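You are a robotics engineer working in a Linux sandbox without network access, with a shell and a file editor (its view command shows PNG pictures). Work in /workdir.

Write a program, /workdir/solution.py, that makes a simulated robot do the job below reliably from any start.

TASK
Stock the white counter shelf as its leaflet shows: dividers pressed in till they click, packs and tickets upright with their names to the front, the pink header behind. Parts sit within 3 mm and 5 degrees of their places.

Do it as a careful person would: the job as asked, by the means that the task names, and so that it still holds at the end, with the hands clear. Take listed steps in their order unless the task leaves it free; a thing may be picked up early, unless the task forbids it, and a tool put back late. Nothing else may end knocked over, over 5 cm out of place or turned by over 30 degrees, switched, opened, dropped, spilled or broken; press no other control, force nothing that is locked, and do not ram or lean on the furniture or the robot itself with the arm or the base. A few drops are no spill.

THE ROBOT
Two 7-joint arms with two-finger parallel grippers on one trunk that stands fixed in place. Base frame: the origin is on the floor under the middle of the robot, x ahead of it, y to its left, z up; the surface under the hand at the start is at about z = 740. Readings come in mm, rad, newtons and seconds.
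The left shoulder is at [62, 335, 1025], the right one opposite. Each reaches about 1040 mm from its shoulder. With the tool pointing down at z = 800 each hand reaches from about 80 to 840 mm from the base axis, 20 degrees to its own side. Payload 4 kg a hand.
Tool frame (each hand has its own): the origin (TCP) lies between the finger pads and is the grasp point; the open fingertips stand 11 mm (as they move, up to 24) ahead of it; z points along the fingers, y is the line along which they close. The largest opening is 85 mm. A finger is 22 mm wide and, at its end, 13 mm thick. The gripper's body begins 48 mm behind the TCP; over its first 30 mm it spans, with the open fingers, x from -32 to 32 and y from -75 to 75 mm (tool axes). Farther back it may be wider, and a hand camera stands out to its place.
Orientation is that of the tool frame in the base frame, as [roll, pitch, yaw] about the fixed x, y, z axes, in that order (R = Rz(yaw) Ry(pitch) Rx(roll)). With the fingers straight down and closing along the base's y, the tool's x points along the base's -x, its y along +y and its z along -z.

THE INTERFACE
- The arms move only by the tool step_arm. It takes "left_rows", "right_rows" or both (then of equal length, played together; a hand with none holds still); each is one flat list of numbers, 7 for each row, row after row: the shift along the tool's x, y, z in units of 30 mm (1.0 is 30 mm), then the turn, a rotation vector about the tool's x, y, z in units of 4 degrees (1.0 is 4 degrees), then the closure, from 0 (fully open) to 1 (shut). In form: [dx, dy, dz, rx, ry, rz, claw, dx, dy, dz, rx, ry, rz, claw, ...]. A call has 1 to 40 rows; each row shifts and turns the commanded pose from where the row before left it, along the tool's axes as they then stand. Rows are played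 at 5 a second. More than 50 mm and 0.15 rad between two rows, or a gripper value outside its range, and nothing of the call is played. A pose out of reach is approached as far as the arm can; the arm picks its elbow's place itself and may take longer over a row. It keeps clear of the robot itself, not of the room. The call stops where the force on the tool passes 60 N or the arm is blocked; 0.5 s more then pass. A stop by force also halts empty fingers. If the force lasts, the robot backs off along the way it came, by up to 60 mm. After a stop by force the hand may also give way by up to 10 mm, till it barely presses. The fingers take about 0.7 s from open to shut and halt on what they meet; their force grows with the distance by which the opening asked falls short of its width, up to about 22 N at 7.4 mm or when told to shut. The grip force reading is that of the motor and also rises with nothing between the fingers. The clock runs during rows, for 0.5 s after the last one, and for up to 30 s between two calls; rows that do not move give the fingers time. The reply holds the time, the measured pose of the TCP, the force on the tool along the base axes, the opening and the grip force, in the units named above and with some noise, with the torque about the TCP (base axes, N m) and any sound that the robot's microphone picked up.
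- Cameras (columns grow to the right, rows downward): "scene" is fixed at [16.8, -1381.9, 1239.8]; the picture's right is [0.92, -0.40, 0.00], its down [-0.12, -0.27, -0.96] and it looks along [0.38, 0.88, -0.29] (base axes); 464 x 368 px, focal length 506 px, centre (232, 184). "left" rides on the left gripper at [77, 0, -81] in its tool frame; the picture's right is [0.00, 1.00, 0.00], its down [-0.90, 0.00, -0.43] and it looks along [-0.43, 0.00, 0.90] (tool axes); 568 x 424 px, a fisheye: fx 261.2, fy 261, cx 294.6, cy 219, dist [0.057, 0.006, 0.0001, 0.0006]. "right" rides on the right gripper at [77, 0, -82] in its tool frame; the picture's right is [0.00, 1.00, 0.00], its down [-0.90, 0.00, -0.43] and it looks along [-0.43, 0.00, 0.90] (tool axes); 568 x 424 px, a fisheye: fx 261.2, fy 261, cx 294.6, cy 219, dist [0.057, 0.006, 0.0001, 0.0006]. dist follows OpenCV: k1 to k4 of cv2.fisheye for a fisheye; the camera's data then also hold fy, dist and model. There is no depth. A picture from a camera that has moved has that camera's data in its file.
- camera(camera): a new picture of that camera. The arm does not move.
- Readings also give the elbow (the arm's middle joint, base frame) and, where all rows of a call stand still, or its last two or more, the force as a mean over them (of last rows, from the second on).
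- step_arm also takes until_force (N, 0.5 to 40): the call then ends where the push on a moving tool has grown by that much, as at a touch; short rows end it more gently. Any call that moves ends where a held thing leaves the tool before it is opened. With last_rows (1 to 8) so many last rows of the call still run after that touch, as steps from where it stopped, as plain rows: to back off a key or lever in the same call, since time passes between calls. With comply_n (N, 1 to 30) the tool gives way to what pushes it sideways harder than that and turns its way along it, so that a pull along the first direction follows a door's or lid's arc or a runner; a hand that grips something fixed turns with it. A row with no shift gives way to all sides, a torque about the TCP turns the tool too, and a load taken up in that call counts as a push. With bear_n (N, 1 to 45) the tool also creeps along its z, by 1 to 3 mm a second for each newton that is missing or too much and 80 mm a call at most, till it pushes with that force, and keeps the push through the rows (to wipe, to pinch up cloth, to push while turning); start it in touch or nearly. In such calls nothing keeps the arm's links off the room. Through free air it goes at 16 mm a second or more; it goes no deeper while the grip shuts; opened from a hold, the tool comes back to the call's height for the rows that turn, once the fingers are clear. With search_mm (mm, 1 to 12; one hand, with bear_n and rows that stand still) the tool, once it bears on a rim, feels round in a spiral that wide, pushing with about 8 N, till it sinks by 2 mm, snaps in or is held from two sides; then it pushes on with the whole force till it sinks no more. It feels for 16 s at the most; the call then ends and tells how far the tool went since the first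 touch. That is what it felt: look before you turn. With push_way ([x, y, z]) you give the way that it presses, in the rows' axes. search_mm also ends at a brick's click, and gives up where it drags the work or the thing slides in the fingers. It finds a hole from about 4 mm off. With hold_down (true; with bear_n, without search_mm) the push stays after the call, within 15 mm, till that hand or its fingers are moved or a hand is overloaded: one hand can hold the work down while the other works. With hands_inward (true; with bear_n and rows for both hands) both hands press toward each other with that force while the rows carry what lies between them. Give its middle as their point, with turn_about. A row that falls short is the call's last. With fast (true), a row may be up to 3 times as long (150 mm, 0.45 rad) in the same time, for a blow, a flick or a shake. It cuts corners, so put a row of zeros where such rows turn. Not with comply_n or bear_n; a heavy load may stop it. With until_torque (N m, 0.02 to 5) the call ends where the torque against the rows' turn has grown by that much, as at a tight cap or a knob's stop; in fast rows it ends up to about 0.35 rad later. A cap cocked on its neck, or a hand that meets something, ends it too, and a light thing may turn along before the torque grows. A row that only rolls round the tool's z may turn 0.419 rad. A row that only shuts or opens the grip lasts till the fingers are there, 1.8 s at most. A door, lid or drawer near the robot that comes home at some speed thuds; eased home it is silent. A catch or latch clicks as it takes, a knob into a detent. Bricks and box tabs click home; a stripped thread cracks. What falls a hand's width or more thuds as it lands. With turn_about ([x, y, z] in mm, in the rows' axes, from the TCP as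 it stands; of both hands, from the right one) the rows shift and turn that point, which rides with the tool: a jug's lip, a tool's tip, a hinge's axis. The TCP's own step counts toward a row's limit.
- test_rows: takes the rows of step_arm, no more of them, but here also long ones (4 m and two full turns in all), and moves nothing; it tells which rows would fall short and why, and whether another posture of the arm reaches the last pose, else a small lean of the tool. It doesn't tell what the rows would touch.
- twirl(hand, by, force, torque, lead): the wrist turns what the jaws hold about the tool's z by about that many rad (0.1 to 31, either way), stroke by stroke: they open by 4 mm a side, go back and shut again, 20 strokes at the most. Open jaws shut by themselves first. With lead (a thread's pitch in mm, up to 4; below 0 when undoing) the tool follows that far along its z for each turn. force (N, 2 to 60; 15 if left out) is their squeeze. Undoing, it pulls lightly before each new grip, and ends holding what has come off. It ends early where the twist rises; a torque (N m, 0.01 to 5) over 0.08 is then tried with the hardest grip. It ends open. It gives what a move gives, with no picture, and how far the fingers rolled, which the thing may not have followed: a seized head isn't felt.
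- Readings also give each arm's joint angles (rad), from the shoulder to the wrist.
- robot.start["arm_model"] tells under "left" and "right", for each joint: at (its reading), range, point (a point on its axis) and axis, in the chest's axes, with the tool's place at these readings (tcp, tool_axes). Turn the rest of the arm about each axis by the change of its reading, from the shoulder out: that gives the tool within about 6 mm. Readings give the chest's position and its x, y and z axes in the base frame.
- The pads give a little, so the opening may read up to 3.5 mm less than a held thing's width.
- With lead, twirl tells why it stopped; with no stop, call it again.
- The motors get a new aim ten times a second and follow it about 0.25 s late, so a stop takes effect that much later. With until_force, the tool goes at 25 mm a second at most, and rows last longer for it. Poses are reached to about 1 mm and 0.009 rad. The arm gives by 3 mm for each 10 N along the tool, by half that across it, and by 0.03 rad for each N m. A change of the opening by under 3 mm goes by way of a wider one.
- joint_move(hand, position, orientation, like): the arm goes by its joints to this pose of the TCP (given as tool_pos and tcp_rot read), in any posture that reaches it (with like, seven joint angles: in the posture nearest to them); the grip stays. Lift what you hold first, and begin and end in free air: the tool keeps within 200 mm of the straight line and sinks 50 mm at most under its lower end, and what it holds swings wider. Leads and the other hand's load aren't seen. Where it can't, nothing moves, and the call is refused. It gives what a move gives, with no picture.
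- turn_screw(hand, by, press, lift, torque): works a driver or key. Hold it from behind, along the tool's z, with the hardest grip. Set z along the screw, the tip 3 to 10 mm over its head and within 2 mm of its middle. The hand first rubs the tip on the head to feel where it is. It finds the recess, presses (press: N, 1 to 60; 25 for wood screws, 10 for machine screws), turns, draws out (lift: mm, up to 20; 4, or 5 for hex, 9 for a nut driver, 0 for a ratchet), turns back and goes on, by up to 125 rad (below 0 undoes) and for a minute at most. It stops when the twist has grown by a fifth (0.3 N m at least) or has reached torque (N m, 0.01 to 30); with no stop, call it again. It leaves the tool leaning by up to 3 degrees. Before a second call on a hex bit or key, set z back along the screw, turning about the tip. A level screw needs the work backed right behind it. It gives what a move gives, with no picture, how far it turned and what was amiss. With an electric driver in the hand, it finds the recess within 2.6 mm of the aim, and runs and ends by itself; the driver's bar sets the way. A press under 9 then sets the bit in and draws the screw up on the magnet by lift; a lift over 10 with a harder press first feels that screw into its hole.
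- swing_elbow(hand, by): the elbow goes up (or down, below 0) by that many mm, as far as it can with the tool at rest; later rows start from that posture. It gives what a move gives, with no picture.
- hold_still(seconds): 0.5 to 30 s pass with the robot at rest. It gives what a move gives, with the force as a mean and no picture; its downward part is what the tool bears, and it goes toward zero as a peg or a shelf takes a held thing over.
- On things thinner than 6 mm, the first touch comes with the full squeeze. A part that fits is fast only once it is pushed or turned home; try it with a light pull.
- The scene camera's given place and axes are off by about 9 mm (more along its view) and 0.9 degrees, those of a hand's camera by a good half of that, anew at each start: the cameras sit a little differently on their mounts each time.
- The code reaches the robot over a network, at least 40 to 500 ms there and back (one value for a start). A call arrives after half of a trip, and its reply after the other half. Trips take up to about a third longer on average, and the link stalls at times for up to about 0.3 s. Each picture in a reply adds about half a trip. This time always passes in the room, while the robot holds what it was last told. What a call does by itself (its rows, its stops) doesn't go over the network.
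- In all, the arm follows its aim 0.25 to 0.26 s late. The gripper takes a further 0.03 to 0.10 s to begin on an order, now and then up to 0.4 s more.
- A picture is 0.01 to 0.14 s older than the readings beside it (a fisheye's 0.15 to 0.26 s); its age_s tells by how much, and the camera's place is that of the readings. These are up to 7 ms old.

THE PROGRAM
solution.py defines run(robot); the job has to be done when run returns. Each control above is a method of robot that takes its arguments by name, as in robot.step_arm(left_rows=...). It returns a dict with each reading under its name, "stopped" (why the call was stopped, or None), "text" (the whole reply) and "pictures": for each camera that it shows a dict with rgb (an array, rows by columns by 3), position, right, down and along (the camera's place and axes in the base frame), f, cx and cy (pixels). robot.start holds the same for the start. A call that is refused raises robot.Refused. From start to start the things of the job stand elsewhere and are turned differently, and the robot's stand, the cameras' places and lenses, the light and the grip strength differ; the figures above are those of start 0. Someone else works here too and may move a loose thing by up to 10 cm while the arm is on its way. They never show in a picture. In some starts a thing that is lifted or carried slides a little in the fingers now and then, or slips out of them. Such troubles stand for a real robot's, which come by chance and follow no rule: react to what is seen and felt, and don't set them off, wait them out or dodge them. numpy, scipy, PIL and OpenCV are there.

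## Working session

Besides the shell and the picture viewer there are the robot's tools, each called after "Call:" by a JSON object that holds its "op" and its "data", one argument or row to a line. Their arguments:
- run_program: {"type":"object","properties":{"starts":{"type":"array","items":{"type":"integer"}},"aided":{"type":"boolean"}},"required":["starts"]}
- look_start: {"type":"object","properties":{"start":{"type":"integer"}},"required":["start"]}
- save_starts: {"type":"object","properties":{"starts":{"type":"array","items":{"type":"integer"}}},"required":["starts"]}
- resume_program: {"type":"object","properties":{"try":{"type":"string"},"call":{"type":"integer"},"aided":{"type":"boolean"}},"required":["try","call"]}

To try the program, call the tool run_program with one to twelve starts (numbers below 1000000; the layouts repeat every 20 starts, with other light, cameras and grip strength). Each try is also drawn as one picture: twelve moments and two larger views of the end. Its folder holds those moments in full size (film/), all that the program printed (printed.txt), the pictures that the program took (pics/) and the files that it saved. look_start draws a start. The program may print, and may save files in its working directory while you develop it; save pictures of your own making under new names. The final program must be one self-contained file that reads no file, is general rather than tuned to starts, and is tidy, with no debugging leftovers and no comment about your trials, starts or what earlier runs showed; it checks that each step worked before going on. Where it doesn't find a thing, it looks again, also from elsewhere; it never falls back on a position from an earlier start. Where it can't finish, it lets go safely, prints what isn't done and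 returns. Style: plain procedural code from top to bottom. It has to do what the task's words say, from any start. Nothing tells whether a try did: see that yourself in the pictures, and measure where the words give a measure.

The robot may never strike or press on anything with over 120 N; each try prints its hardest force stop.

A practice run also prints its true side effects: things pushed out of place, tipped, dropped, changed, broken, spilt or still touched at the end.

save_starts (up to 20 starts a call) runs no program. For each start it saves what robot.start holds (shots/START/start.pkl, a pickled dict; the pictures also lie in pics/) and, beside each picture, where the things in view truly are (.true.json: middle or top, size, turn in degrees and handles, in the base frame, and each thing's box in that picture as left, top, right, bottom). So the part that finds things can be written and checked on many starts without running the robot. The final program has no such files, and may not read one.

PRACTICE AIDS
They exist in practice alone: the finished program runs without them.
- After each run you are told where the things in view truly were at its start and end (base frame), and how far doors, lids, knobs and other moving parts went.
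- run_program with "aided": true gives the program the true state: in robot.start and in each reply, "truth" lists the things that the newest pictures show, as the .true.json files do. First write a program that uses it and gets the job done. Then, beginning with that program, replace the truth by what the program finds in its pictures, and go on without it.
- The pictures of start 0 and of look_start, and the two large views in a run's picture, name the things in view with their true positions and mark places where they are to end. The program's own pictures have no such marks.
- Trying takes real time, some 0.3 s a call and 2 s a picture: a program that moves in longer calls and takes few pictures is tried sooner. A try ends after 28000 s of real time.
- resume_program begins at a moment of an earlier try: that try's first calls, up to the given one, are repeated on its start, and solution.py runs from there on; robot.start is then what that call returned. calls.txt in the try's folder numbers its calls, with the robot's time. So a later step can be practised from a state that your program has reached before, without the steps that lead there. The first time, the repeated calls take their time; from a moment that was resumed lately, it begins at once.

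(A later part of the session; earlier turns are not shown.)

```bash
cd /workdir && ls && wc -l dev/*.py && cat build.sh && cat dev/p1_base.py
```

```text
build.sh
dev
pics
runs
shots
solution.py
start0
tools
view
  187 dev/p1_base.py
  401 dev/p2_see.py
  131 dev/p3_room.py
  177 dev/p4_find.py
  307 dev/p5_job.py
   50 dev/rec.py
   31 dev/x1.py
   39 dev/x2.py
   22 dev/x3.py
   16 dev/x4.py
   55 dev/x5.py
   69 dev/x6.py
   37 dev/x7.py
   42 dev/x8.py
   57 dev/xlib.py
 1621 total
#!/bin/sh
cd /workdir
cat dev/p1_base.py > solution.py; printf '\n\n' >> solution.py
cat dev/p2_see.py dev/p3_room.py dev/p4_find.py dev/p5_job.py $1 dev/rec.py >> solution.py
python -c "import ast;ast.parse(open('solution.py').read())"
from functools import lru_cache

import numpy as np
import cv2
from scipy.spatial.transform import Rotation

inv = np.linalg.inv
norm = np.linalg.norm

FULL_OPENING = 85.0
HANDS = ('right', 'left')
SHOULDER = {'right': np.array([62, -335, 1025]), 'left': np.array([62, 335, 1025])}
WRIST_RANGE = 158.0

robot = None
reading = {}
asked_opening = {}
mount = {}
wood_tone = {}
heard = []


class Mishap(Exception):
    """A step did not work out; the part has to be looked at anew."""


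def shift(x=0.0, y=0.0, z=0.0):
    T = np.eye(4)
    T[:3, 3] = x, y, z
    return T


def turn(axis, degrees):
    T = np.eye(4)
    T[:3, :3] = Rotation.from_euler(axis, degrees, degrees=True).as_matrix()
    return T


def twist(v):
    """The pose given by a shift (mm) and a rotation vector (rad)."""
    T = shift(*v[:3])
    T[:3, :3] = cv2.Rodrigues(np.array(v[3:6], float))[0]
    return T


def rotvec(T):
    return Rotation.from_matrix(T[:3, :3]).as_rotvec()


def apply(T, points):
    return np.asarray(points, float) @ T[:3, :3].T + T[:3, 3]


def unit(v):
    return v / (norm(v, axis=-1, keepdims=True) + 1e-9)


def heading(T):
    """The turn about the vertical, in degrees, judged by the pose's y axis."""
    return np.degrees(np.arctan2(-T[..., 0, 1], T[..., 1, 1]))


def tilt(T):
    """How far the pose's z axis stands from upright, in degrees."""
    return np.degrees(np.arccos(np.clip(T[2, 2], -1, 1)))


def apart(A, B):
    """Distance (mm) and angle (degrees) between two poses."""
    return norm(A[:3, 3] - B[:3, 3]), np.degrees(norm(rotvec(inv(A) @ B)))


DOWN = turn('y', 180)


def pointing_down(x, y, z, yaw):
    return shift(x, y, z) @ turn('z', yaw) @ DOWN


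def tool(hand):
    T = shift(*reading[hand + '_tool_pos'])
    T[:3, :3] = Rotation.from_euler('xyz', reading[hand + '_tcp_rot']).as_matrix()
    return T


def opening(hand):
    return reading[hand + '_gripper_width']


def bearing(hand, T):
    return np.degrees(np.arctan2(T[..., 1, 3] - SHOULDER[hand][1], T[..., 0, 3] - SHOULDER[hand][0]))


def wrist_turn(hand, T):
    """How far the wrist stands from the middle of its range, where the camera faces away from the shoulder."""
    return (heading(T) - bearing(hand, T)) % 360 - 180


def extension(hand, T):
    return norm(T[..., :3, 3] - 309.5 * T[..., :3, 2] - SHOULDER[hand], axis=-1)


def in_reach(hand, T):
    return (265 < extension(hand, T)) & (extension(hand, T) < 722) & (abs(wrist_turn(hand, T)) < WRIST_RANGE)


def reaches(hand, *poses):
    return in_reach(hand, np.array(poses)).all()


def stretch(hand, A, B, speed):
    """Poses, one a row, that lead straight from A to B and start and end gently."""
    yaw_a, yaw_b = (bearing(hand, T) + wrist_turn(hand, T) for T in (A, B))
    lean_a, lean_b = turn('z', -yaw_a) @ A, turn('z', -yaw_b) @ B
    lean = rotvec(inv(lean_a) @ lean_b)
    length = max(norm(B[:3, 3] - A[:3, 3]), 320 * (np.radians(abs(yaw_b - yaw_a)) + norm(lean)))
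    sizes = np.ones(1)
    while sizes.sum() < length:
        k = np.arange(len(sizes) + 1)
        sizes = np.minimum(speed, np.minimum(6 * 2.0 ** k, 1.5 * 2.0 ** k[::-1]))
    poses = []
    for s in np.cumsum(sizes) / sizes.sum():
        T = turn('z', yaw_a + s * (yaw_b - yaw_a)) @ lean_a @ twist(np.r_[0, 0, 0, s * lean])
        T[:3, 3] = A[:3, 3] + s * (B[:3, 3] - A[:3, 3])
        poses.append(T)
    return poses


def way_through(hand, goals, speed):
    poses = [tool(hand)]
    for goal in goals:
        poses += stretch(hand, poses[-1], goal, speed)
    return poses[1:]


def rows_through(hand, poses):
    """The rows, as one flat list, that take the tool from where it is through these poses."""
    rows = []
    for A, B in zip([tool(hand)] + poses, poses):
        step = inv(A) @ B
        rows += [*(step[:3, 3] / 30), *(np.degrees(rotvec(step)) / 4), 1 - asked_opening[hand] / FULL_OPENING]
    return [float(value) for value in rows]


def take(reply):
    reading.update(reply)
    heard.append(str(reply.get('heard', '')))
    if 'left the tool' in (reply['stopped'] or ''):
        raise Mishap('the part slipped out of the fingers')
    return not reply['stopped']


def play(hand, poses, **options):
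    """Takes the tool through these poses and tells whether nothing stopped it."""
    rows = rows_through(hand, poses + poses[-1:])
    return all(take(robot.step_arm(**{hand + '_rows': rows[i:i + 280]}, **options)) for i in range(0, len(rows), 280))


def move(hand, *goals, speed=45.0):
    if not play(hand, way_through(hand, goals, speed)):
        raise Mishap(f'the {hand} hand was stopped')
    if max(apart(tool(hand), goals[-1])) > 8:
        raise Mishap(f'the {hand} hand fell short')


def settle(hand, goal):
    """Takes out what is left of the error after a move."""
    for _ in range(4):
        distance, angle = apart(tool(hand), goal)
        if distance > 0.6 or angle > 0.3:
            move(hand, goal, speed=6)


def feel(hand, goal, force, speed):
    """Goes toward the goal and tells whether the tool met something; a touch counts when it repeats."""
    for _ in range(8):
        before = tool(hand)
        if play(hand, way_through(hand, [goal], speed), until_force=force):
            return False
        if apart(before, tool(hand))[0] < 1.2:
            break
    return True


def set_opening(hand, width):
    asked_opening[hand] = float(np.clip(width, 0, FULL_OPENING))
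    play(hand, [tool(hand)])
```

```bash
cd /workdir && cat dev/p2_see.py
```

```text
# Shapes. A box is its lowest and its highest corner. The shelf's frame lies on the table under the
# middle of its lanes, a part's frame in its middle; x is the width, y points to the back, z up.

TABLE = 740.0
LANES = {'white': -144.0, 'yellow': -48.0, 'blue': 48.0, 'black': 144.0}
CORNERS = np.array([[x, y, z] for x in (0, 1) for y in (0, 1) for z in (0, 1)])


def box(x0, x1, y0, y1, z0, z1):
    return np.array([[x0, y0, z0], [x1, y1, z1]], float)


def centred(*size):
    return np.outer([-0.5, 0.5], size)


def grown(b, by):
    return b + np.outer([-1, 1], np.ones(3) * by)


def corners(b):
    return b[0] + CORNERS * (b[1] - b[0])


def lattice(b, step):
    """Points that fill a box up to its faces."""
    axes = [np.linspace(low, high, int(np.ceil((high - low) / step)) + 1) for low, high in b.T]
    return np.stack(np.meshgrid(*axes), -1).reshape(-1, 3)


def frame_of(b, step):
    """Points along a box's twelve edges."""
    points = lattice(b, step)
    return points[(np.isclose(points, b[0]) | np.isclose(points, b[1])).sum(1) >= 2]


def pillow():
    """Points on a pack: a box with round edges and slightly bulging sides."""
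    half, radius = np.array([37.3, 21.6, 35.7]), 9.5
    p = np.sin(lattice(centred(2, 2, 2), 0.17) * np.pi / 2)
    p = p[abs(p).max(1) > 0.999] * half
    core = np.clip(p, radius - half, half - radius)
    p = core + radius * unit(p - core)
    return p * (1 - (p / half) ** 2 @ [[0, 0.035, 0], [0.04, 0, 0], [0, 0.075, 0]])


def blade():
    arc = np.radians(np.arange(0, 91, 18))
    side = np.r_[[[61.5, -18]], np.c_[49.5 + 12 * np.cos(arc), 14 + 12 * np.sin(arc)]]
    return np.array([[x, sign * y, z] for x in (-1.5, 1.5) for sign in (-1, 1) for y, z in side])


SHELF_WALLS = [box(-196, 196, -80.5, 73.5, 0, 10), box(-196, 196, -66.5, -62.5, 0, 28),
               box(-196, -192, -66.5, 62.5, 0, 60), box(192, 196, -66.5, 62.5, 0, 60),
               box(-196, 196, 62.5, 73.5, 0, 75), box(-93.7, 93.7, 62.5, 73.5, 0, 91)]
SHELF_WALLS += [box(u - 31.4, u + 31.4, -79.9, -70.1, 0, 22) for u in LANES.values()]
SHELF_SLOTS = [box(-91.2, 91.2, 64.8, 71.2, 75, 91)]
SHELF_SLOTS += [box(u - 28.8, u + 28.8, -77.3, -72.7, 11, 22) for u in LANES.values()]
SHELF_BOXES = SHELF_WALLS + [box(-192, 192, -62.5, 62.5, 0, 20)]

SIZE = {'divider': (12, 123, 52), 'pack': (84, 44, 71.5), 'ticket': (56, 3, 36), 'header': (180, 4, 62)}
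PIECES = {'divider': [blade(), corners(box(-6, 6, -61.5, 61.5, -26, -18))],
          'pack': [pillow()],
          'ticket': [corners(centred(*SIZE['ticket']))],
          'header': [corners(centred(*SIZE['header']))],
          'shelf': [corners(b) for b in SHELF_BOXES]}
BOXES = {kind: [np.array([p.min(0), p.max(0)]) for p in pieces] for kind, pieces in PIECES.items()}
BOXES.update({'pack': [centred(*SIZE['pack'])], 'table': [box(-2000, 2000, -2000, 2000, -50, 0)],
              'leaflet': [box(-210, 210, -3, 6, z, z + 39) for z in range(0, 310, 39)],
              'ticket rack': [box(-31.5, 31.5, -5, 5, -26, -6), box(-52, 52, -18, 18, -26, -18)],
              'header rack': [box(-93, 93, -5.5, 5.5, -39, -15), box(-106, 106, -18, 18, -39, -31)]})
CORE = {'divider': (5, 123, 52), 'pack': (72, 41, 68), 'ticket': (56, 3, 36), 'header': (180, 4, 62),
        'shelf': (392, 150, 56)}
STRIPE = np.array([[-34, -15.6, 34.7], [34, -15.6, 34.7], [34, -9.8, 35.7], [-34, -9.8, 35.7]])
CHANCE = np.random.default_rng(0)
SEEDS = 9000


def fingertip(width):
    """How far the fingertips stand ahead of the TCP at this opening."""
    return 24.3 - 57 * (1 - np.sqrt(1 - ((width / 2 - 6) / 57) ** 2))


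def gripper_boxes(width):
    """Boxes in the tool frame that hold the fingers, their links and the gripper's body."""
    w, tip = width / 2, fingertip(width)
    side = [box(-11, 11, w, w + 13, tip - 20, tip), box(-11, 11, w, w + 16, tip - 40, tip - 20),
            box(-14, 14, w, w + 32, tip - 58, tip - 40), box(-20, 20, 0.6 * w, w + 10, tip - 75, tip - 45),
            box(-20, 20, 12, 72, -100, tip - 66)]
    return side + [b[::-1] * [0, -1, 0] + b * [1, 0, 1] for b in side] + [box(-38, 38, -45, 45, -150, -72)]


# Pictures. Colours are told apart by log(R/G), log(G/B) and log brightness, all taken against the
# table's wood; each shade has a middle and a spread.

SHADES = [('wood', (0, 0, 0), (0.06, 0.08, 0.45)), ('wood', (0.12, 0.12, -0.8), (0.06, 0.1, 0.45)),
          ('white', (-0.22, -0.35, 0.55), (0.08, 0.08, 0.35)), ('white', (-0.2, -0.32, -0.02), (0.08, 0.08, 0.22)),
          ('black', (-0.2, -0.32, -0.88), (0.1, 0.1, 0.32)), ('black', (-0.07, -0.12, -1.25), (0.08, 0.11, 0.33)),
          ('blue', (-0.66, -0.63, 0.15), (0.14, 0.09, 0.5)), ('yellow', (-0.1, 0.38, 0.2), (0.05, 0.14, 0.5)),
          ('pink', (0.55, -0.62, 0.1), (0.22, 0.13, 0.5)), ('teal', (-0.7, -0.28, -0.1), (0.2, 0.07, 0.5)),
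          ('orange', (0.2, 0.03, 0.25), (0.06, 0.1, 0.35)), ('ochre', (0.04, 0.39, 0.05), (0.04, 0.12, 0.4))]
GREYS = ['white', 'black']
STRIPES = {'white': 'orange', 'yellow': 'ochre', 'blue': 'white', 'black': 'teal'}


def look(hand):
    picture = robot.camera(camera=hand)['pictures'][hand]
    pose = shift(*picture['position'])
    pose[:3, :3] = Rotation.from_matrix(np.c_[picture['right'], picture['down'], picture['along']]).as_matrix()
    view = {'hand': hand, 'pose': pose, 'picture': picture, 'tool': tool(hand), 'opening': opening(hand)}
    r, g, b = np.log(cv2.GaussianBlur(picture['rgb'].astype(np.float32), (0, 0), 0.6) + 6).transpose(2, 0, 1)
    tone = np.dstack([r - g, g - b, (r + g + b) / 3])
    if hand not in wood_tone:
        wood_tone[hand] = np.median(tone[(abs(r - g - 0.28) < 0.2) & (abs(g - b - 0.42) < 0.24)], 0)
    view['tone'] = tone - wood_tone[hand]
    return view


def share(view, colours):
    """For each pixel, how likely it is to be of one of these colours."""
    if 'shades' not in view:
        odds = [(1 + (((view['tone'] - np.float32(middle)) / np.float32(spread)) ** 2).sum(2) / 6) ** -5
                for _, middle, spread in SHADES]
        view['shades'] = (255 * np.array(odds) / sum(odds)).astype(np.uint8)
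    return view['shades'][[name in colours for name, _, _ in SHADES]].sum(0, np.float32) / 255


def eye(view):
    return view['pose'] @ mount[view['hand']]


def project(view, points, camera=None):
    picture = view['picture']
    p = apply(inv(eye(view) if camera is None else camera), points)
    r = np.hypot(p[..., 0], p[..., 1]) + 1e-9
    angle = np.arctan2(r, p[..., 2])
    scale = angle * np.polyval([*picture['dist'][::-1], 1], angle ** 2) / r
    return p[..., :2] * scale[..., None] * [picture['f'], picture['fy']] + [picture['cx'] - 0.5, picture['cy'] - 0.5]


def sample(image, pixels, mode=cv2.INTER_LINEAR):
    return cv2.remap(image, pixels.astype(np.float32), None, mode)


def crosses(points, origins, boxes):
    """Which of the segments from the points to the origins pass through a box."""
    way = origins - points + 1e-9
    hit = np.zeros(way.shape[:-1], bool)
    for low, high in boxes:
        a, b = (low - points) / way, (high - points) / way
        enter, leave = np.minimum(a, b).max(-1), np.maximum(a, b).min(-1)
        hit |= (leave > np.maximum(enter, 0)) & (enter < 1)
    return hit


def hidden(points, origin, pose, boxes, margin):
    return crosses(apply(inv(pose), points), apply(inv(pose), origin), [grown(b, margin) for b in boxes])


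def cover(mask, view, pose, boxes):
    """Clears the pixels of the mask in which these boxes appear."""
    for b in boxes:
        pixels = project(view, apply(pose, frame_of(b, 25)))
        cv2.fillConvexPoly(mask, cv2.convexHull(np.round(pixels).astype(np.int32)), 0)


def clear_pixels(view):
    """A mask of the pixels that show neither the gripper nor the dark rim of the lens."""
    if 'clear' not in view:
        picture = view['picture']
        mask = np.zeros(picture['rgb'].shape[:2], np.uint8)
        cv2.circle(mask, (round(picture['cx']), round(picture['cy'])), round(1.12 * picture['f']), 1, -1)
        cover(mask, view, view['tool'], gripper_boxes(view['opening']))
        view['clear'] = cv2.erode(mask, np.ones((5, 5), np.uint8), borderValue=0)
    return view['clear']


# Fitting shapes to the edges in pictures.

def along_ring(ring, step):
    """Points along a closed chain of corners, each with the chain's direction there."""
    ways = np.roll(ring, -1, 0) - ring
    lengths = norm(ways, axis=1) + 1e-9
    ends = np.cumsum(lengths)
    s = np.arange(step / 2, ends[-1], step)
    k = np.searchsorted(ends, s)
    ways = ways[k] / lengths[k, None]
    return ring[k] + (s - ends[k] + lengths[k])[:, None] * ways, ways


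def outline(kind, origin, step):
    """Points on a shape's outline as seen from the origin, with the shape to their left."""
    found = []
    for i, piece in enumerate(PIECES[kind]):
        rays = piece - origin
        ahead = (rays / norm(rays, axis=1, keepdims=True)).mean(0)
        first = np.cross(ahead, np.eye(3)[abs(ahead).argmin()])
        flat = rays @ np.c_[first, np.cross(ahead, first)] / (rays @ ahead).clip(1e-3)[:, None]
        hull = cv2.convexHull(flat.astype(np.float32), clockwise=True, returnPoints=False)[:, 0]
        points, ways = along_ring(piece[hull], step)
        outward = np.cross(points - origin, ways)
        beside = points + 0.7 * outward / (norm(outward, axis=1, keepdims=True) + 1e-9)
        free = ~crosses(origin + 9 * (beside - origin), origin, BOXES[kind][:i] + BOXES[kind][i + 1:])
        found.append((points[free], ways[free]))
    return tuple(np.concatenate(a) for a in zip(*found))


def shelf_rims(origin):
    """Points on those upper edges of the shelf that show from the origin, with the top face to their left."""
    rims = [along_ring(corners(b)[[3, 7, 5, 1]], 5) for b in SHELF_SLOTS]
    for b in SHELF_WALLS:
        points, ways = along_ring(corners(b)[[1, 5, 7, 3]], 5)
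        beside = points + np.cross(ways, [0, 0, 1]) - [0, 0, 0.5]
        free = ~crosses(beside, beside + 0.01, SHELF_BOXES)
        rims.append((points[free], ways[free]))
    points, ways = (np.concatenate(a) for a in zip(*rims))
    shown = ~crosses(points, origin, [grown(b, -0.25) for b in SHELF_BOXES])
    return points[shown], ways[shown]


def find_edges(view, image, pose, points, ways, reach):
    """Looks across each predicted edge point for the picture's edge; in a one-channel image, for a rising one.

    Gives the points for which one was found, their edge pixels, the directions across them, and how
    many points were in view."""
    pixels = project(view, apply(pose, points))
    along = project(view, apply(pose, points + ways)) - pixels
    along /= norm(along, axis=1, keepdims=True) + 1e-9
    across = along[:, ::-1] * [1, -1]
    steps = np.arange(-4 * reach - 2, 4 * reach + 3) / 4
    lines = pixels[:, None] + steps[:, None] * across[:, None]
    if not len(lines):
        return points, pixels, across, 0
    values = sum(sample(image, lines + k * along[:, None], cv2.INTER_CUBIC) for k in (-1, 0, 1)) / 3
    change = values[:, 4:] - values[:, :-4]
    strength = change if image.ndim == 2 else norm(change, axis=2) / np.sqrt(3)
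    k = strength[:, 1:-1].argmax(1) + 1
    before, peak, after = (strength[np.arange(len(k)), k + i] for i in (-1, 0, 1))
    offset = steps[k + 2] + 0.125 * (before - after) / (before - 2 * peak + after - 1e-9)
    seen = sample(clear_pixels(view), lines, cv2.INTER_NEAREST).all(1)
    found = seen & (peak > 4) & (peak > before) & (peak >= after)
    return points[found], (pixels + offset[:, None] * across)[found], across[found], seen.sum()


def solve(errors, start, give, scale):
    """Robust least squares; give tells how far each unknown may be expected to lie from zero."""
    x, free = np.array(start, float), np.flatnonzero(give)
    prior = (0.7 / np.asarray(give, float)[free]) ** 2
    for _ in range(4):
        e = errors(x)
        J = np.array([(errors(x + 1e-5 * d) - e) / 1e-5 for d in np.eye(len(x))[free]]).T
        weighted = J.T / (1 + (e / scale) ** 2)
        x[free] -= np.linalg.solve(weighted @ J + np.diag(prior), weighted @ e + prior * x[free])
    return x, errors(x)


def edge_errors(matches, pose, mounted=None):
    return np.concatenate([((project(view, apply(pose, points), mounted if mounted is None else view['pose'] @ mounted) - pixels)
                            * across).sum(1) for view, points, pixels, across, _ in matches])


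def in_the_way(view, points, others):
    """Which of the points lie behind one of the other things, or next to its outline."""
    origin = eye(view)[:3, 3]
    blocked = np.zeros(len(points), bool)
    for other in others:
        if norm(other['pose'][:2, 3] - points[:, :2], axis=1).min(initial=1e9) < 320:
            blocked |= hidden(points + 2 * unit(origin - points), origin, other['pose'], BOXES[other['kind']], 1.0)
    return blocked


def fit_shelf(views, guess, others=(), calibrate=False):
    """Fits the shelf's pose to one hand's views and, with calibrate, also how its camera sits on its mount.

    The outline against the wood gives the rough fit, the rims the fine one."""
    hand, x = views[0]['hand'], np.zeros(12)
    mounted, give = mount[hand], np.r_[30, 30, 0, 0, 0, 0.2, calibrate * np.array([3, 3, 5, 0.007, 0.007, 0.007])]
    for rough, reach in ((True, 20), (True, 10), (True, 5), (False, 3), (False, 3), (False, 2), (False, 1.5)):
        pose, matches = guess @ twist(x), []
        for view in views:
            origin = apply(inv(pose), eye(view)[:3, 3])
            if rough:
                points, ways = outline('shelf', origin, 4)
                image = -20 * share(view, ['wood'])
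            else:
                points, ways = shelf_rims(origin)
                image = view['picture']['rgb'][..., 2].astype(np.float32)
            shown = ~in_the_way(view, apply(pose, points), others)
            matches.append((view, *find_edges(view, image, pose, points[shown], ways[shown], reach)))
        if sum(len(match[1]) for match in matches) < 30:
            return guess, 0.0
        x, e = solve(lambda x: edge_errors(matches, guess @ twist(x), mounted @ twist(x[6:])), x, give, 0.25 * reach)
        mount[hand] = mounted @ twist(x[6:])
        for view in views * calibrate:
            view.pop('clear', None)
    return guess @ twist(x), (abs(e) < 1).sum() / sum(match[-1] for match in matches)


def colours_of(part):
    """A pack's own colour and that of its stripe; a ticket's back is white, and in the shade white looks dark."""
    more = {'pack': [STRIPES.get(part['colour'])], 'ticket': GREYS if part['colour'] in GREYS else ['white']}
    return [part['colour']] + more.get(part['kind'], [])


def fit_part(part, views, guess, give, others=(), rough=True):
    """Fits a part's outline to the views; give is its freedom along and about its own axes.

    Gives the pose and the share of the outline that lies on an edge."""
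    x = np.zeros(6)
    for by_colour, reach in ((True, 12), (True, 7), (True, 4)) * rough + ((False, 4), (False, 3), (False, 2), (False, 1.5)):
        pose, matches = guess @ twist(x), []
        for view in views:
            origin = apply(inv(pose), eye(view)[:3, 3])
            contours = [(*outline(part['kind'], origin, 2.5), colours_of(part))]
            if part['kind'] == 'pack' and unit(origin - STRIPE[0])[2] > 0.4:
                contours.append((*along_ring(STRIPE, 1.5), colours_of(part)[1:]))
            for points, ways, colours in contours:
                shown = ~in_the_way(view, apply(pose, points), others)
                image = 20 * share(view, colours) if by_colour else view['picture']['rgb'].astype(np.float32)
                matches.append((view, *find_edges(view, image, pose, points[shown], ways[shown], reach)))
        if sum(len(match[1]) for match in matches) < 12:
            return guess, 0.0
        x, e = solve(lambda x: edge_errors(matches, guess @ twist(x)), x, give, 0.3 * reach)
    return guess @ twist(x), (abs(e) < 1).sum() / sum(match[-1] for match in matches)


# Searching by colour. A pose scores by how much more of the colour lies inside its outline than around it.

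def colour_maps(colours, views, others):
    """For each view where these colours are, and which pixels count: not those of known things of such colour."""
    maps = []
    for view in views:
        counts = clear_pixels(view).copy()
        for other in others:
            if other['colour'] in colours:
                cover(counts, view, other['pose'], [grown(b, 1.5) for b in BOXES[other['kind']]])
        maps.append((view, np.dstack([share(view, colours) * counts, counts])))
    return maps


def mean_colour(maps, poses, points, half=None):
    """The colour's mean at these points for each pose, and in how many views they show.

    With half, the points lie on the edges of a box of that half size, and only its outline counts."""
    placed = points @ poses[:, :3, :3].transpose(0, 2, 1) + poses[:, None, :3, 3]
    total = np.zeros((len(poses), 2))
    for view, image in maps:
        values = sample(image, project(view, placed))
        if half is not None:
            origin = np.einsum('nij,ni->nj', poses[:, :3, :3], eye(view)[:3, 3] - poses[:, :3, 3])
            facing = np.isclose(abs(points), half) & (np.sign(points) * origin[:, None] > half)
            values *= (facing.sum(2) == 1)[..., None]
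        total += values.mean(1)
    return total[:, 0] / (total[:, 1] + 1e-6), total[:, 1]


def contrast(maps, kind, poses):
    core = centred(*CORE[kind])
    step = max(CORE[kind]) / 4
    inside, shown = mean_colour(maps, poses, lattice(core * 0.88, step))
    around, _ = mean_colour(maps, poses, frame_of(grown(core, 5), step), core[1] + 5)
    return (inside - around) * np.minimum(1, shown / min(2.0, 0.7 * len(maps)))


def jiggled(poses, reach, loose):
    """The poses, each moved at random over the table; if loose, also up and down and out of level."""
    steps = CHANCE.normal(size=(len(poses), 6)) * reach * np.array([1, 1, loose, loose / 40, loose / 40, 1 / 40])
    moved = poses.copy()
    moved[:, :3, 3] += steps[:, :3]
    moved[:, :3, :3] = Rotation.from_rotvec(steps[:, 3:]).as_matrix() @ poses[:, :3, :3]
    return moved


def search(kind, maps, spots, rests, loose=False, count=4):
    """The best matching poses, with their scores, among these ways to rest on these spots."""
    seeds = []
    for height in {round(rest[2, 3], 1) for rest in rests}:
        centres = np.array([shift(x, y, z + height) for x, y, z in spots])
        colour, shown = mean_colour(maps, centres, corners(centred(2, 2, 2)))
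        likely = np.argsort(-colour * np.minimum(1, shown / min(2.0, 0.7 * len(maps))))[:SEEDS // len(rests)]
        seeds += [centres[likely] @ shift(z=-height) @ rest for rest in rests if round(rest[2, 3], 1) == height]
    seeds = np.concatenate(seeds)
    scores, found = contrast(maps, kind, seeds), []
    for _ in range(count):
        pose = seeds[scores.argmax()]
        scores[(norm(seeds[:, :3, 3] - pose[:3, 3], axis=1) < 20) & (abs(seeds[:, :3, :3] * pose[:3, :3]).sum(1).min(1) > 0.8)] = -1
        for reach in (5, 3.5, 2.5, 1.5, 1):
            tries = np.r_[pose[None], jiggled(np.tile(pose, (80, 1, 1)), reach, loose)]
            score = contrast(maps, kind, tries)
            pose = tries[score.argmax()]
        found.append((score.max(), pose))
    return sorted(found, key=lambda item: -item[0])


def stripe_score(part, views, pose):
    """How much more of its stripe's colour a pack in this pose has on the stripe than beside it."""
    maps = [(view, np.dstack([share(view, colours_of(part)[1:]) * clear_pixels(view), clear_pixels(view)]))
            for view in views if unit(apply(inv(pose), eye(view)[:3, 3]) - STRIPE[0])[2] > 0.25]
    line = lattice(box(-30, 30, -14, -11.5, 35.3, 35.3), 2.5)
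    on, beside = mean_colour(maps, np.array([pose, pose @ shift(y=8)]), line)[0]
    return on - beside
```

```bash
cd /workdir && cat dev/p3_room.py dev/p4_find.py
```

```text
# The room as far as it is known. Each thing has a kind, a colour and a pose. A part also gets a place,
# and while it is carried, the hand and its pose in that hand's tool frame.

shelf = {'kind': 'shelf', 'colour': 'white'}
fixtures = [{'kind': 'table', 'colour': 'wood', 'pose': shift(z=TABLE)}]
parts = []
work_area = np.zeros((2, 3))
PARKED = {'right': pointing_down(380, -480, 1020, -60), 'left': pointing_down(330, 430, 1020, 55)}
MAP_ORIGIN, MAP_CELL, MAP_SIZE = np.array([0, -900]), 3.0, (350, 600)
CARRY_HEIGHT, CARRY_GAP = 40.0, 12.0


def name(part):
    return part['kind'] if part['kind'] == 'divider' else f"{part['colour']} {part['kind']}"


def all_but(part=None):
    return [thing for thing in fixtures + parts if thing is not part]


def box_corners(kind, pose):
    return apply(pose, np.concatenate([corners(b) for b in BOXES[kind]]))


def bottom(kind, pose):
    return box_corners(kind, pose)[:, 2].min()


@lru_cache
def gripper_points(width):
    camera, wrist = box(38, 100, -28, 28, -125, -68), box(-46, 46, -46, 46, -330, -150)
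    return np.concatenate([lattice(b, 6 if b[1, 2] > -50 else 16) for b in gripper_boxes(width) + [camera, wrist]])


def clearance(points, things):
    """How near the points come to any of the things; below zero where they enter one."""
    nearest = 60.0
    for thing in things:
        local = apply(inv(thing['pose']), points)
        low, high = local.min(0), local.max(0)
        for b in BOXES[thing['kind']]:
            if np.maximum(b[0] - high, low - b[1]).max() < nearest:
                beyond = np.maximum(b[0] - local, local - b[1])
                nearest = min(nearest, (norm(beyond.clip(0), axis=1) + beyond.max(1).clip(max=0)).min())
    return nearest


def room_for(width, poses, things):
    return min(clearance(apply(T, gripper_points(round(width))), things) for T in poses)


def travel(hand, goal):
    """Takes the empty hand to the goal, above everything and, where the leaflet is in the way, in front of it."""
    here, width = tool(hand), asked_opening[hand]
    if max(apart(here, goal)) < 15:
        return move(hand, goal)
    tallest = max([TABLE + 92] + [box_corners(part['kind'], part['pose'])[:, 2].max() for part in parts])
    ends = [shift(z=max(0, tallest + 15 - apply(T, gripper_points(round(width)))[:, 2].min())) @ T for T in (here, goal)]
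    for back in (0, 60, 120):
        stops = [ends[0]] + [shift(-back) @ T for T in ends if back] + [ends[1]]
        if room_for(width, way_through(hand, stops, 45)[2::2] + ends, [f for f in fixtures if f['kind'] == 'leaflet']) > 5:
            break
    else:
        stops = ends
    move(hand, *stops, goal)


def make_way_for(hand):
    """Parks the other hand."""
    other = HANDS[1 - HANDS.index(hand)]
    if apart(tool(other), PARKED[other])[0] > 20:
        travel(other, PARKED[other])


def map_cells(points):
    return np.clip(np.round((points[..., :2] - MAP_ORIGIN) / MAP_CELL).astype(np.int32), 0, np.subtract(MAP_SIZE, 1))


def skyline(things):
    """A map of how high the things stand above the table."""
    heights = np.zeros(MAP_SIZE, np.float32)
    blocks = [apply(thing['pose'], corners(b)) for thing in things for b in BOXES[thing['kind']]]
    for block in sorted(blocks, key=lambda block: block[:, 2].max()):
        cv2.fillConvexPoly(heights, cv2.convexHull(map_cells(block)[:, ::-1].copy()), block[:, 2].max() - TABLE)
    return heights


def beneath(heights, footprint, margin):
    """The map of the greatest height under a footprint, for each place of its origin."""
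    cells = np.round(footprint[:, 1::-1] / MAP_CELL).astype(np.int32)
    pad = round(margin / MAP_CELL)
    half = abs(cells).max() + pad
    kernel = np.zeros((2 * half + 1,) * 2, np.uint8)
    cv2.fillConvexPoly(kernel, cv2.convexHull(cells + half), 1)
    return cv2.dilate(heights, cv2.dilate(kernel, cv2.getStructuringElement(cv2.MORPH_ELLIPSE, (2 * pad + 1,) * 2)))


def route(part, goal):
    """Poses of the tool that bring the held part to the goal, round things rather than high over them.

    The way has two straight legs; the part is turned where they meet."""
    kind, hand, held = part['kind'], part['hand'], part['held']
    ends = tool(hand) @ held, goal
    load = np.r_[box_corners(kind, np.eye(4)), apply(inv(held), corners(centred(22, opening(hand) + 26, 0)))]
    heights = skyline(all_but(part))
    bends = np.r_[[T[:3, 3] for T in ends], lattice(work_area, 15)]
    cost, levels = 0, []
    for T in ends:
        line = T[:3, 3] + np.linspace(0, 1, 120)[:, None, None] * (bends - T[:3, 3])
        under = beneath(heights, load @ T[:3, :3].T, 4)[tuple(map_cells(line).T)].max(1)
        levels.append(np.maximum(under + CARRY_GAP, CARRY_HEIGHT))
        there = np.tile(T @ inv(held), (len(bends), 1, 1))
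        there[:, :2, 3] += (bends - T[:3, 3])[:, :2]
        cost = cost + (norm((bends - T[:3, 3])[:, :2], axis=1) + 30) * levels[-1] + 1e6 * ~in_reach(hand, there)
    swept = np.concatenate([apply(turn('z', angle), load @ T[:3, :3].T) for T in ends for angle in range(0, 360, 15)])
    if apart(*ends)[1] > 3:
        levels.append(np.maximum(beneath(heights, swept, 6)[tuple(map_cells(bends).T)] + CARRY_GAP, levels[1]))
    best = (cost + 150 * levels[-1]).argmin()
    first, second, turning = (levels[i][best] for i in (0, 1, -1))
    stops = [(0, ends[0][:3, 3], first), (0, bends[best], first), (0, bends[best], turning), (1, bends[best], turning),
             (1, bends[best], second), (1, goal[:3, 3], second)]
    poses = []
    for end, (x, y, _), level in stops:
        T = ends[end]
        pose = shift(x - T[0, 3], y - T[1, 3], TABLE + level - bottom(kind, T)) @ T @ inv(held)
        if not poses or max(apart(pose, poses[-1])) > 0.5:
            poses.append(pose)
    note('route', name(part), bends[best][:2], first, turning, second)
    return poses + [goal @ inv(held)]


# Finding things.

READY = {'left': pointing_down(450, 250, 1020, 20), 'right': pointing_down(450, -230, 1020, -20)}
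READY_JOINTS = [0.0, 0.3, -0.3, 1.65, 0.1, 1.25, 2.4]
FLIPS = [np.eye(4), turn('z', 180), turn('x', 180), turn('y', 180)]
ON_THE_LEVEL = [10, 10, 0, 0, 0, 0.2]

# Places to look from, as x and y from the shelf, height above the table and heading.
SHELF_VIEWS = {'left': [(0, 130, 150, 10), (0, 150, 160, 90), (-50, 170, 170, 180)],
               'right': [(0, -110, 150, -20), (0, 90, 150, 0), (-20, 100, 150, -90), (-50, 0, 170, -180), (0, -130, 160, -90)]}
# Parts of the table: the hand that looks, the area from the shelf, what may stand there, and the views.
AREAS = [('left', box(-200, 230, 180, 520, 0, 0), ['pack'],
          [(0, 420, 200, 90), (90, 330, 200, 30), (-60, 350, 200, 30), (-40, 250, 200, 270)]),
         ('right', box(-200, 230, -500, -180, 0, 0), ['pack'],
          [(0, -450, 200, -90), (110, -350, 200, -30), (-60, -330, 200, -30), (-40, -260, 200, -270)]),
         ('right', box(-290, -100, -460, -200, 0, 0), ['header'],
          [(-190, -340, 170, -180), (-190, -290, 170, -140), (-230, -320, 170, -30)]),
         ('right', box(-290, -100, -190, 120, 0, 0), ['divider'],
          [(-180, -150, 150, -90), (-180, -30, 150, -20), (-180, 70, 150, -270)]),
         ('right', box(-290, -130, 20, 360, 0, 0), ['ticket'],
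          [(-220, 110, 120, 0), (-220, 190, 120, 0), (-220, 270, 120, 0)])]
STOCK = [('pack', colour) for colour in LANES] * 2 + [('divider', 'black')] * 3 + [('header', 'pink')]
STOCK += [('ticket', colour) for colour in LANES]


def view_from(hand, x, y, height, yaw):
    """A picture from this place, or from as near to it as the arm and the things around allow."""
    T = pointing_down(x, y, TABLE + height, yaw)
    for _ in range(40):
        excess = wrist_turn(hand, T) - np.clip(wrist_turn(hand, T), 4 - WRIST_RANGE, WRIST_RANGE - 4)
        T = T @ turn('z', excess)
        if not reaches(hand, T):
            T = shift(*unit(T[:2, 3] - SHOULDER[hand][:2]) * (12 if extension(hand, T) < 400 else -12)) @ T
        elif room_for(asked_opening[hand], [T], all_but()) < 15:
            T = shift(-8, 0, 12) @ T
        else:
            break
    travel(hand, T)
    return look(hand)


def views_by_shelf(hand, places, offset=(0, 0, 0)):
    make_way_for(hand)
    x, y = shelf['pose'][:2, 3]
    return [view_from(hand, *np.add((x + dx, y + dy, height), offset), yaw) for dx, dy, height, yaw in places]


def standing(kind, headings=range(0, 180, 12)):
    """Upright poses over the origin; tickets and the header stand on the floor of a rack."""
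    height = CORE[kind][2] / 2 if kind == 'shelf' else SIZE[kind][2] / 2 + 8 * (kind in ('ticket', 'header'))
    return [turn('z', angle) @ shift(z=height) for angle in headings]


def get_ready():
    """Brings each arm into the posture that all its moves start from."""
    for hand, T in READY.items():
        asked_opening[hand], mount[hand] = FULL_OPENING, np.eye(4)
        try:
            take(robot.joint_move(hand=hand, position=T[:3, 3].tolist(), like=READY_JOINTS,
                                  orientation=Rotation.from_matrix(T[:3, :3]).as_euler('xyz').tolist()))
        except robot.Refused:
            move(hand, T)


def find_shelf(hand, overview):
    """Measures the shelf's pose, and with it how this hand's camera sits."""
    spots = lattice(box(350, 750, -400, 150, TABLE, TABLE), 12)
    for attempt in range(3):
        mount[hand] = np.eye(4)
        if attempt or 'pose' not in shelf:
            pose = search(shelf, overview, [], spots, standing('shelf', range(-130, -49, 10)))[0][1]
            shelf['pose'] = shift(z=TABLE - pose[2, 3]) @ pose
        views = views_by_shelf(hand, SHELF_VIEWS[hand], (-15 * attempt, 0, 20 * attempt))
        for _ in range(2):
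            shelf['pose'], quality = fit_shelf(views, shelf['pose'], parts, calibrate=True)
        note('shelf', hand, shelf['pose'][:2, 3], heading(shelf['pose']), quality, mount[hand][:3, 3], 1000 * rotvec(mount[hand]))
        if quality > 0.74:
            return
        overview = overview + [view_from(hand, 430, y, 300, heading(READY[hand])) for y in (-200, 0)]
    raise Mishap('the shelf was not found')


def find_leaflet(views):
    """The leaflet leans back behind the shelf; its lower part shows as grey between wood."""
    spots = lattice(box(85, 175, -200, 200, 0, 0), 5) + shelf['pose'][:3, 3]
    poses = np.array([shift(*spot) for spot in spots]) @ turn('z', -90) @ turn('x', -30)
    maps = colour_maps(GREYS, views, [shelf])
    inside, outside = [box(160, 202, 0, 0, 5, 60), box(-200, 200, 0, 0, 3, 15)], [box(208, 250, 0, 0, 5, 60), box(-200, 200, 0, 0, -15, -3)]
    scores = sum(sign * (mean_colour(maps, poses, lattice(b, 8) * [side, 1, 1])[0] - 0.5)
                 for sign, boxes in ((1, inside), (-1, outside)) for b in boxes for side in (-1, 1))
    note('leaflet', poses[scores.argmax()][:2, 3] - shelf['pose'][:2, 3], scores.max())
    return {'kind': 'leaflet', 'colour': 'white', 'pose': poses[scores.argmax()]}


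def rack_for(part, pose):
    return [{'kind': part['kind'] + ' rack', 'colour': 'wood', 'pose': pose}] * (part['kind'] in ('ticket', 'header'))


def find_standing(part, areas):
    """Looks for a part where such parts stand at first; gives how well it matches, and its pose."""
    kind, candidates = part['kind'], []
    for area, kinds, views in areas:
        if kind in kinds:
            spots = lattice(area + shelf['pose'][:3, 3], 4 if kind == 'ticket' else 7)
            rests = standing(kind, range(-102, -77, 6)) if kind in ('ticket', 'header') else standing(kind)
            candidates.append((*search(part, views, all_but(), spots, rests, count=3)[0], views))
    score, pose, views = max(candidates, key=lambda candidate: candidate[0])
    if kind == 'pack':
        pose, quality = fit_pack(part, views, pose, FLIPS[:2], ON_THE_LEVEL)
    else:
        pose, quality = fit_part(part, views, pose, ON_THE_LEVEL, all_but() + rack_for(part, pose))
    note('found', name(part), pose[:2, 3], heading(pose), score, quality)
    return min(score, quality), pose


def fit_pack(part, views, pose, flips, give):
    """Fits a pack whose front is not known yet."""
    fits = [fit_part(part, views, pose @ flip, give, all_but(part)) for flip in flips]
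    return max(fits, key=lambda fit: fit[1] + stripe_score(part, views, fit[0]))


def survey():
    """Finds the shelf, the leaflet and all parts; gives the names of those that it could not find."""
    get_ready()
    overview = [look(hand) for hand in HANDS]
    areas, missing = [(area, kinds, []) for _, area, kinds, _ in AREAS], list(STOCK)
    for attempt, offset in enumerate([(0, 0, 0), (-40, 50, 40), (40, -50, 20)]):
        for hand in ('left', 'right'):
            if not attempt:
                find_shelf(hand, overview)
                if shelf not in fixtures:
                    fixtures.append(shelf)
                    find_leaflet(overview)
            for (looker, _, kinds, places), (area, _, views) in zip(AREAS, areas):
                if looker == hand and any(kind in kinds for kind, _ in missing):
                    views += views_by_shelf(hand, places, offset)
        for kind, colour in list(missing):
            part = {'kind': kind, 'colour': colour, 'place': None, 'hand': None}
            match, part['pose'] = find_standing(part, [(area + np.outer([-1, 1], [40, 40, 0]) * attempt, *rest) for area, *rest in areas])
            if match > 0.42:
                missing.remove((kind, colour))
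                parts.append(part)
                fixtures.extend(rack_for(part, part['pose']))
        if not missing:
            break
    middles = np.array([thing['pose'][:3, 3] for thing in parts + [shelf]])
    work_area[:] = box(middles[:, 0].min() + 20, shelf['pose'][0, 3] + 70, middles[:, 1].min(), middles[:, 1].max(), TABLE, TABLE)


def look_around(hand, point, sides):
    """Pictures of a point from several sides."""
    make_way_for(hand)
    toward = bearing(hand, shift(*point))
    headings = [toward + 180 + wrist for wrist in {2: (-50, 50), 4: (-135, -45, 45, 135)}[sides]]
    if wrist_turn(hand, tool(hand)) > 0:
        headings.reverse()
    return [view_from(hand, *apply(shift(*point) @ turn('z', yaw), [-30, 0, 0])[:2], point[2] - TABLE + 110, yaw) for yaw in headings]


def find_again(part):
    """Looks for a part that is not where it was, first near there and then farther off."""
    kind, last = part['kind'], part['pose'][:3, 3].copy()
    hand = 'right' if extension('right', pointing_down(*last[:2], TABLE + 140, 0)) < 740 else 'left'
    views = look_around(hand, last, 4)
    spots = lattice(box(-130, 130, -130, 130, 0, 0) + [*last[:2], TABLE], 7)
    score, pose = search(part, views, all_but(part), spots, standing(kind))[0]
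    if kind == 'pack':
        pose, quality = fit_pack(part, views, pose, FLIPS[:2], ON_THE_LEVEL)
    else:
        pose, quality = fit_part(part, views, pose, ON_THE_LEVEL, all_but(part))
    note('again', name(part), pose[:3, 3], heading(pose), score, quality)
    if score > 0.45 and quality > 0.62:
        part['pose'] = pose
        return True
    return False
```

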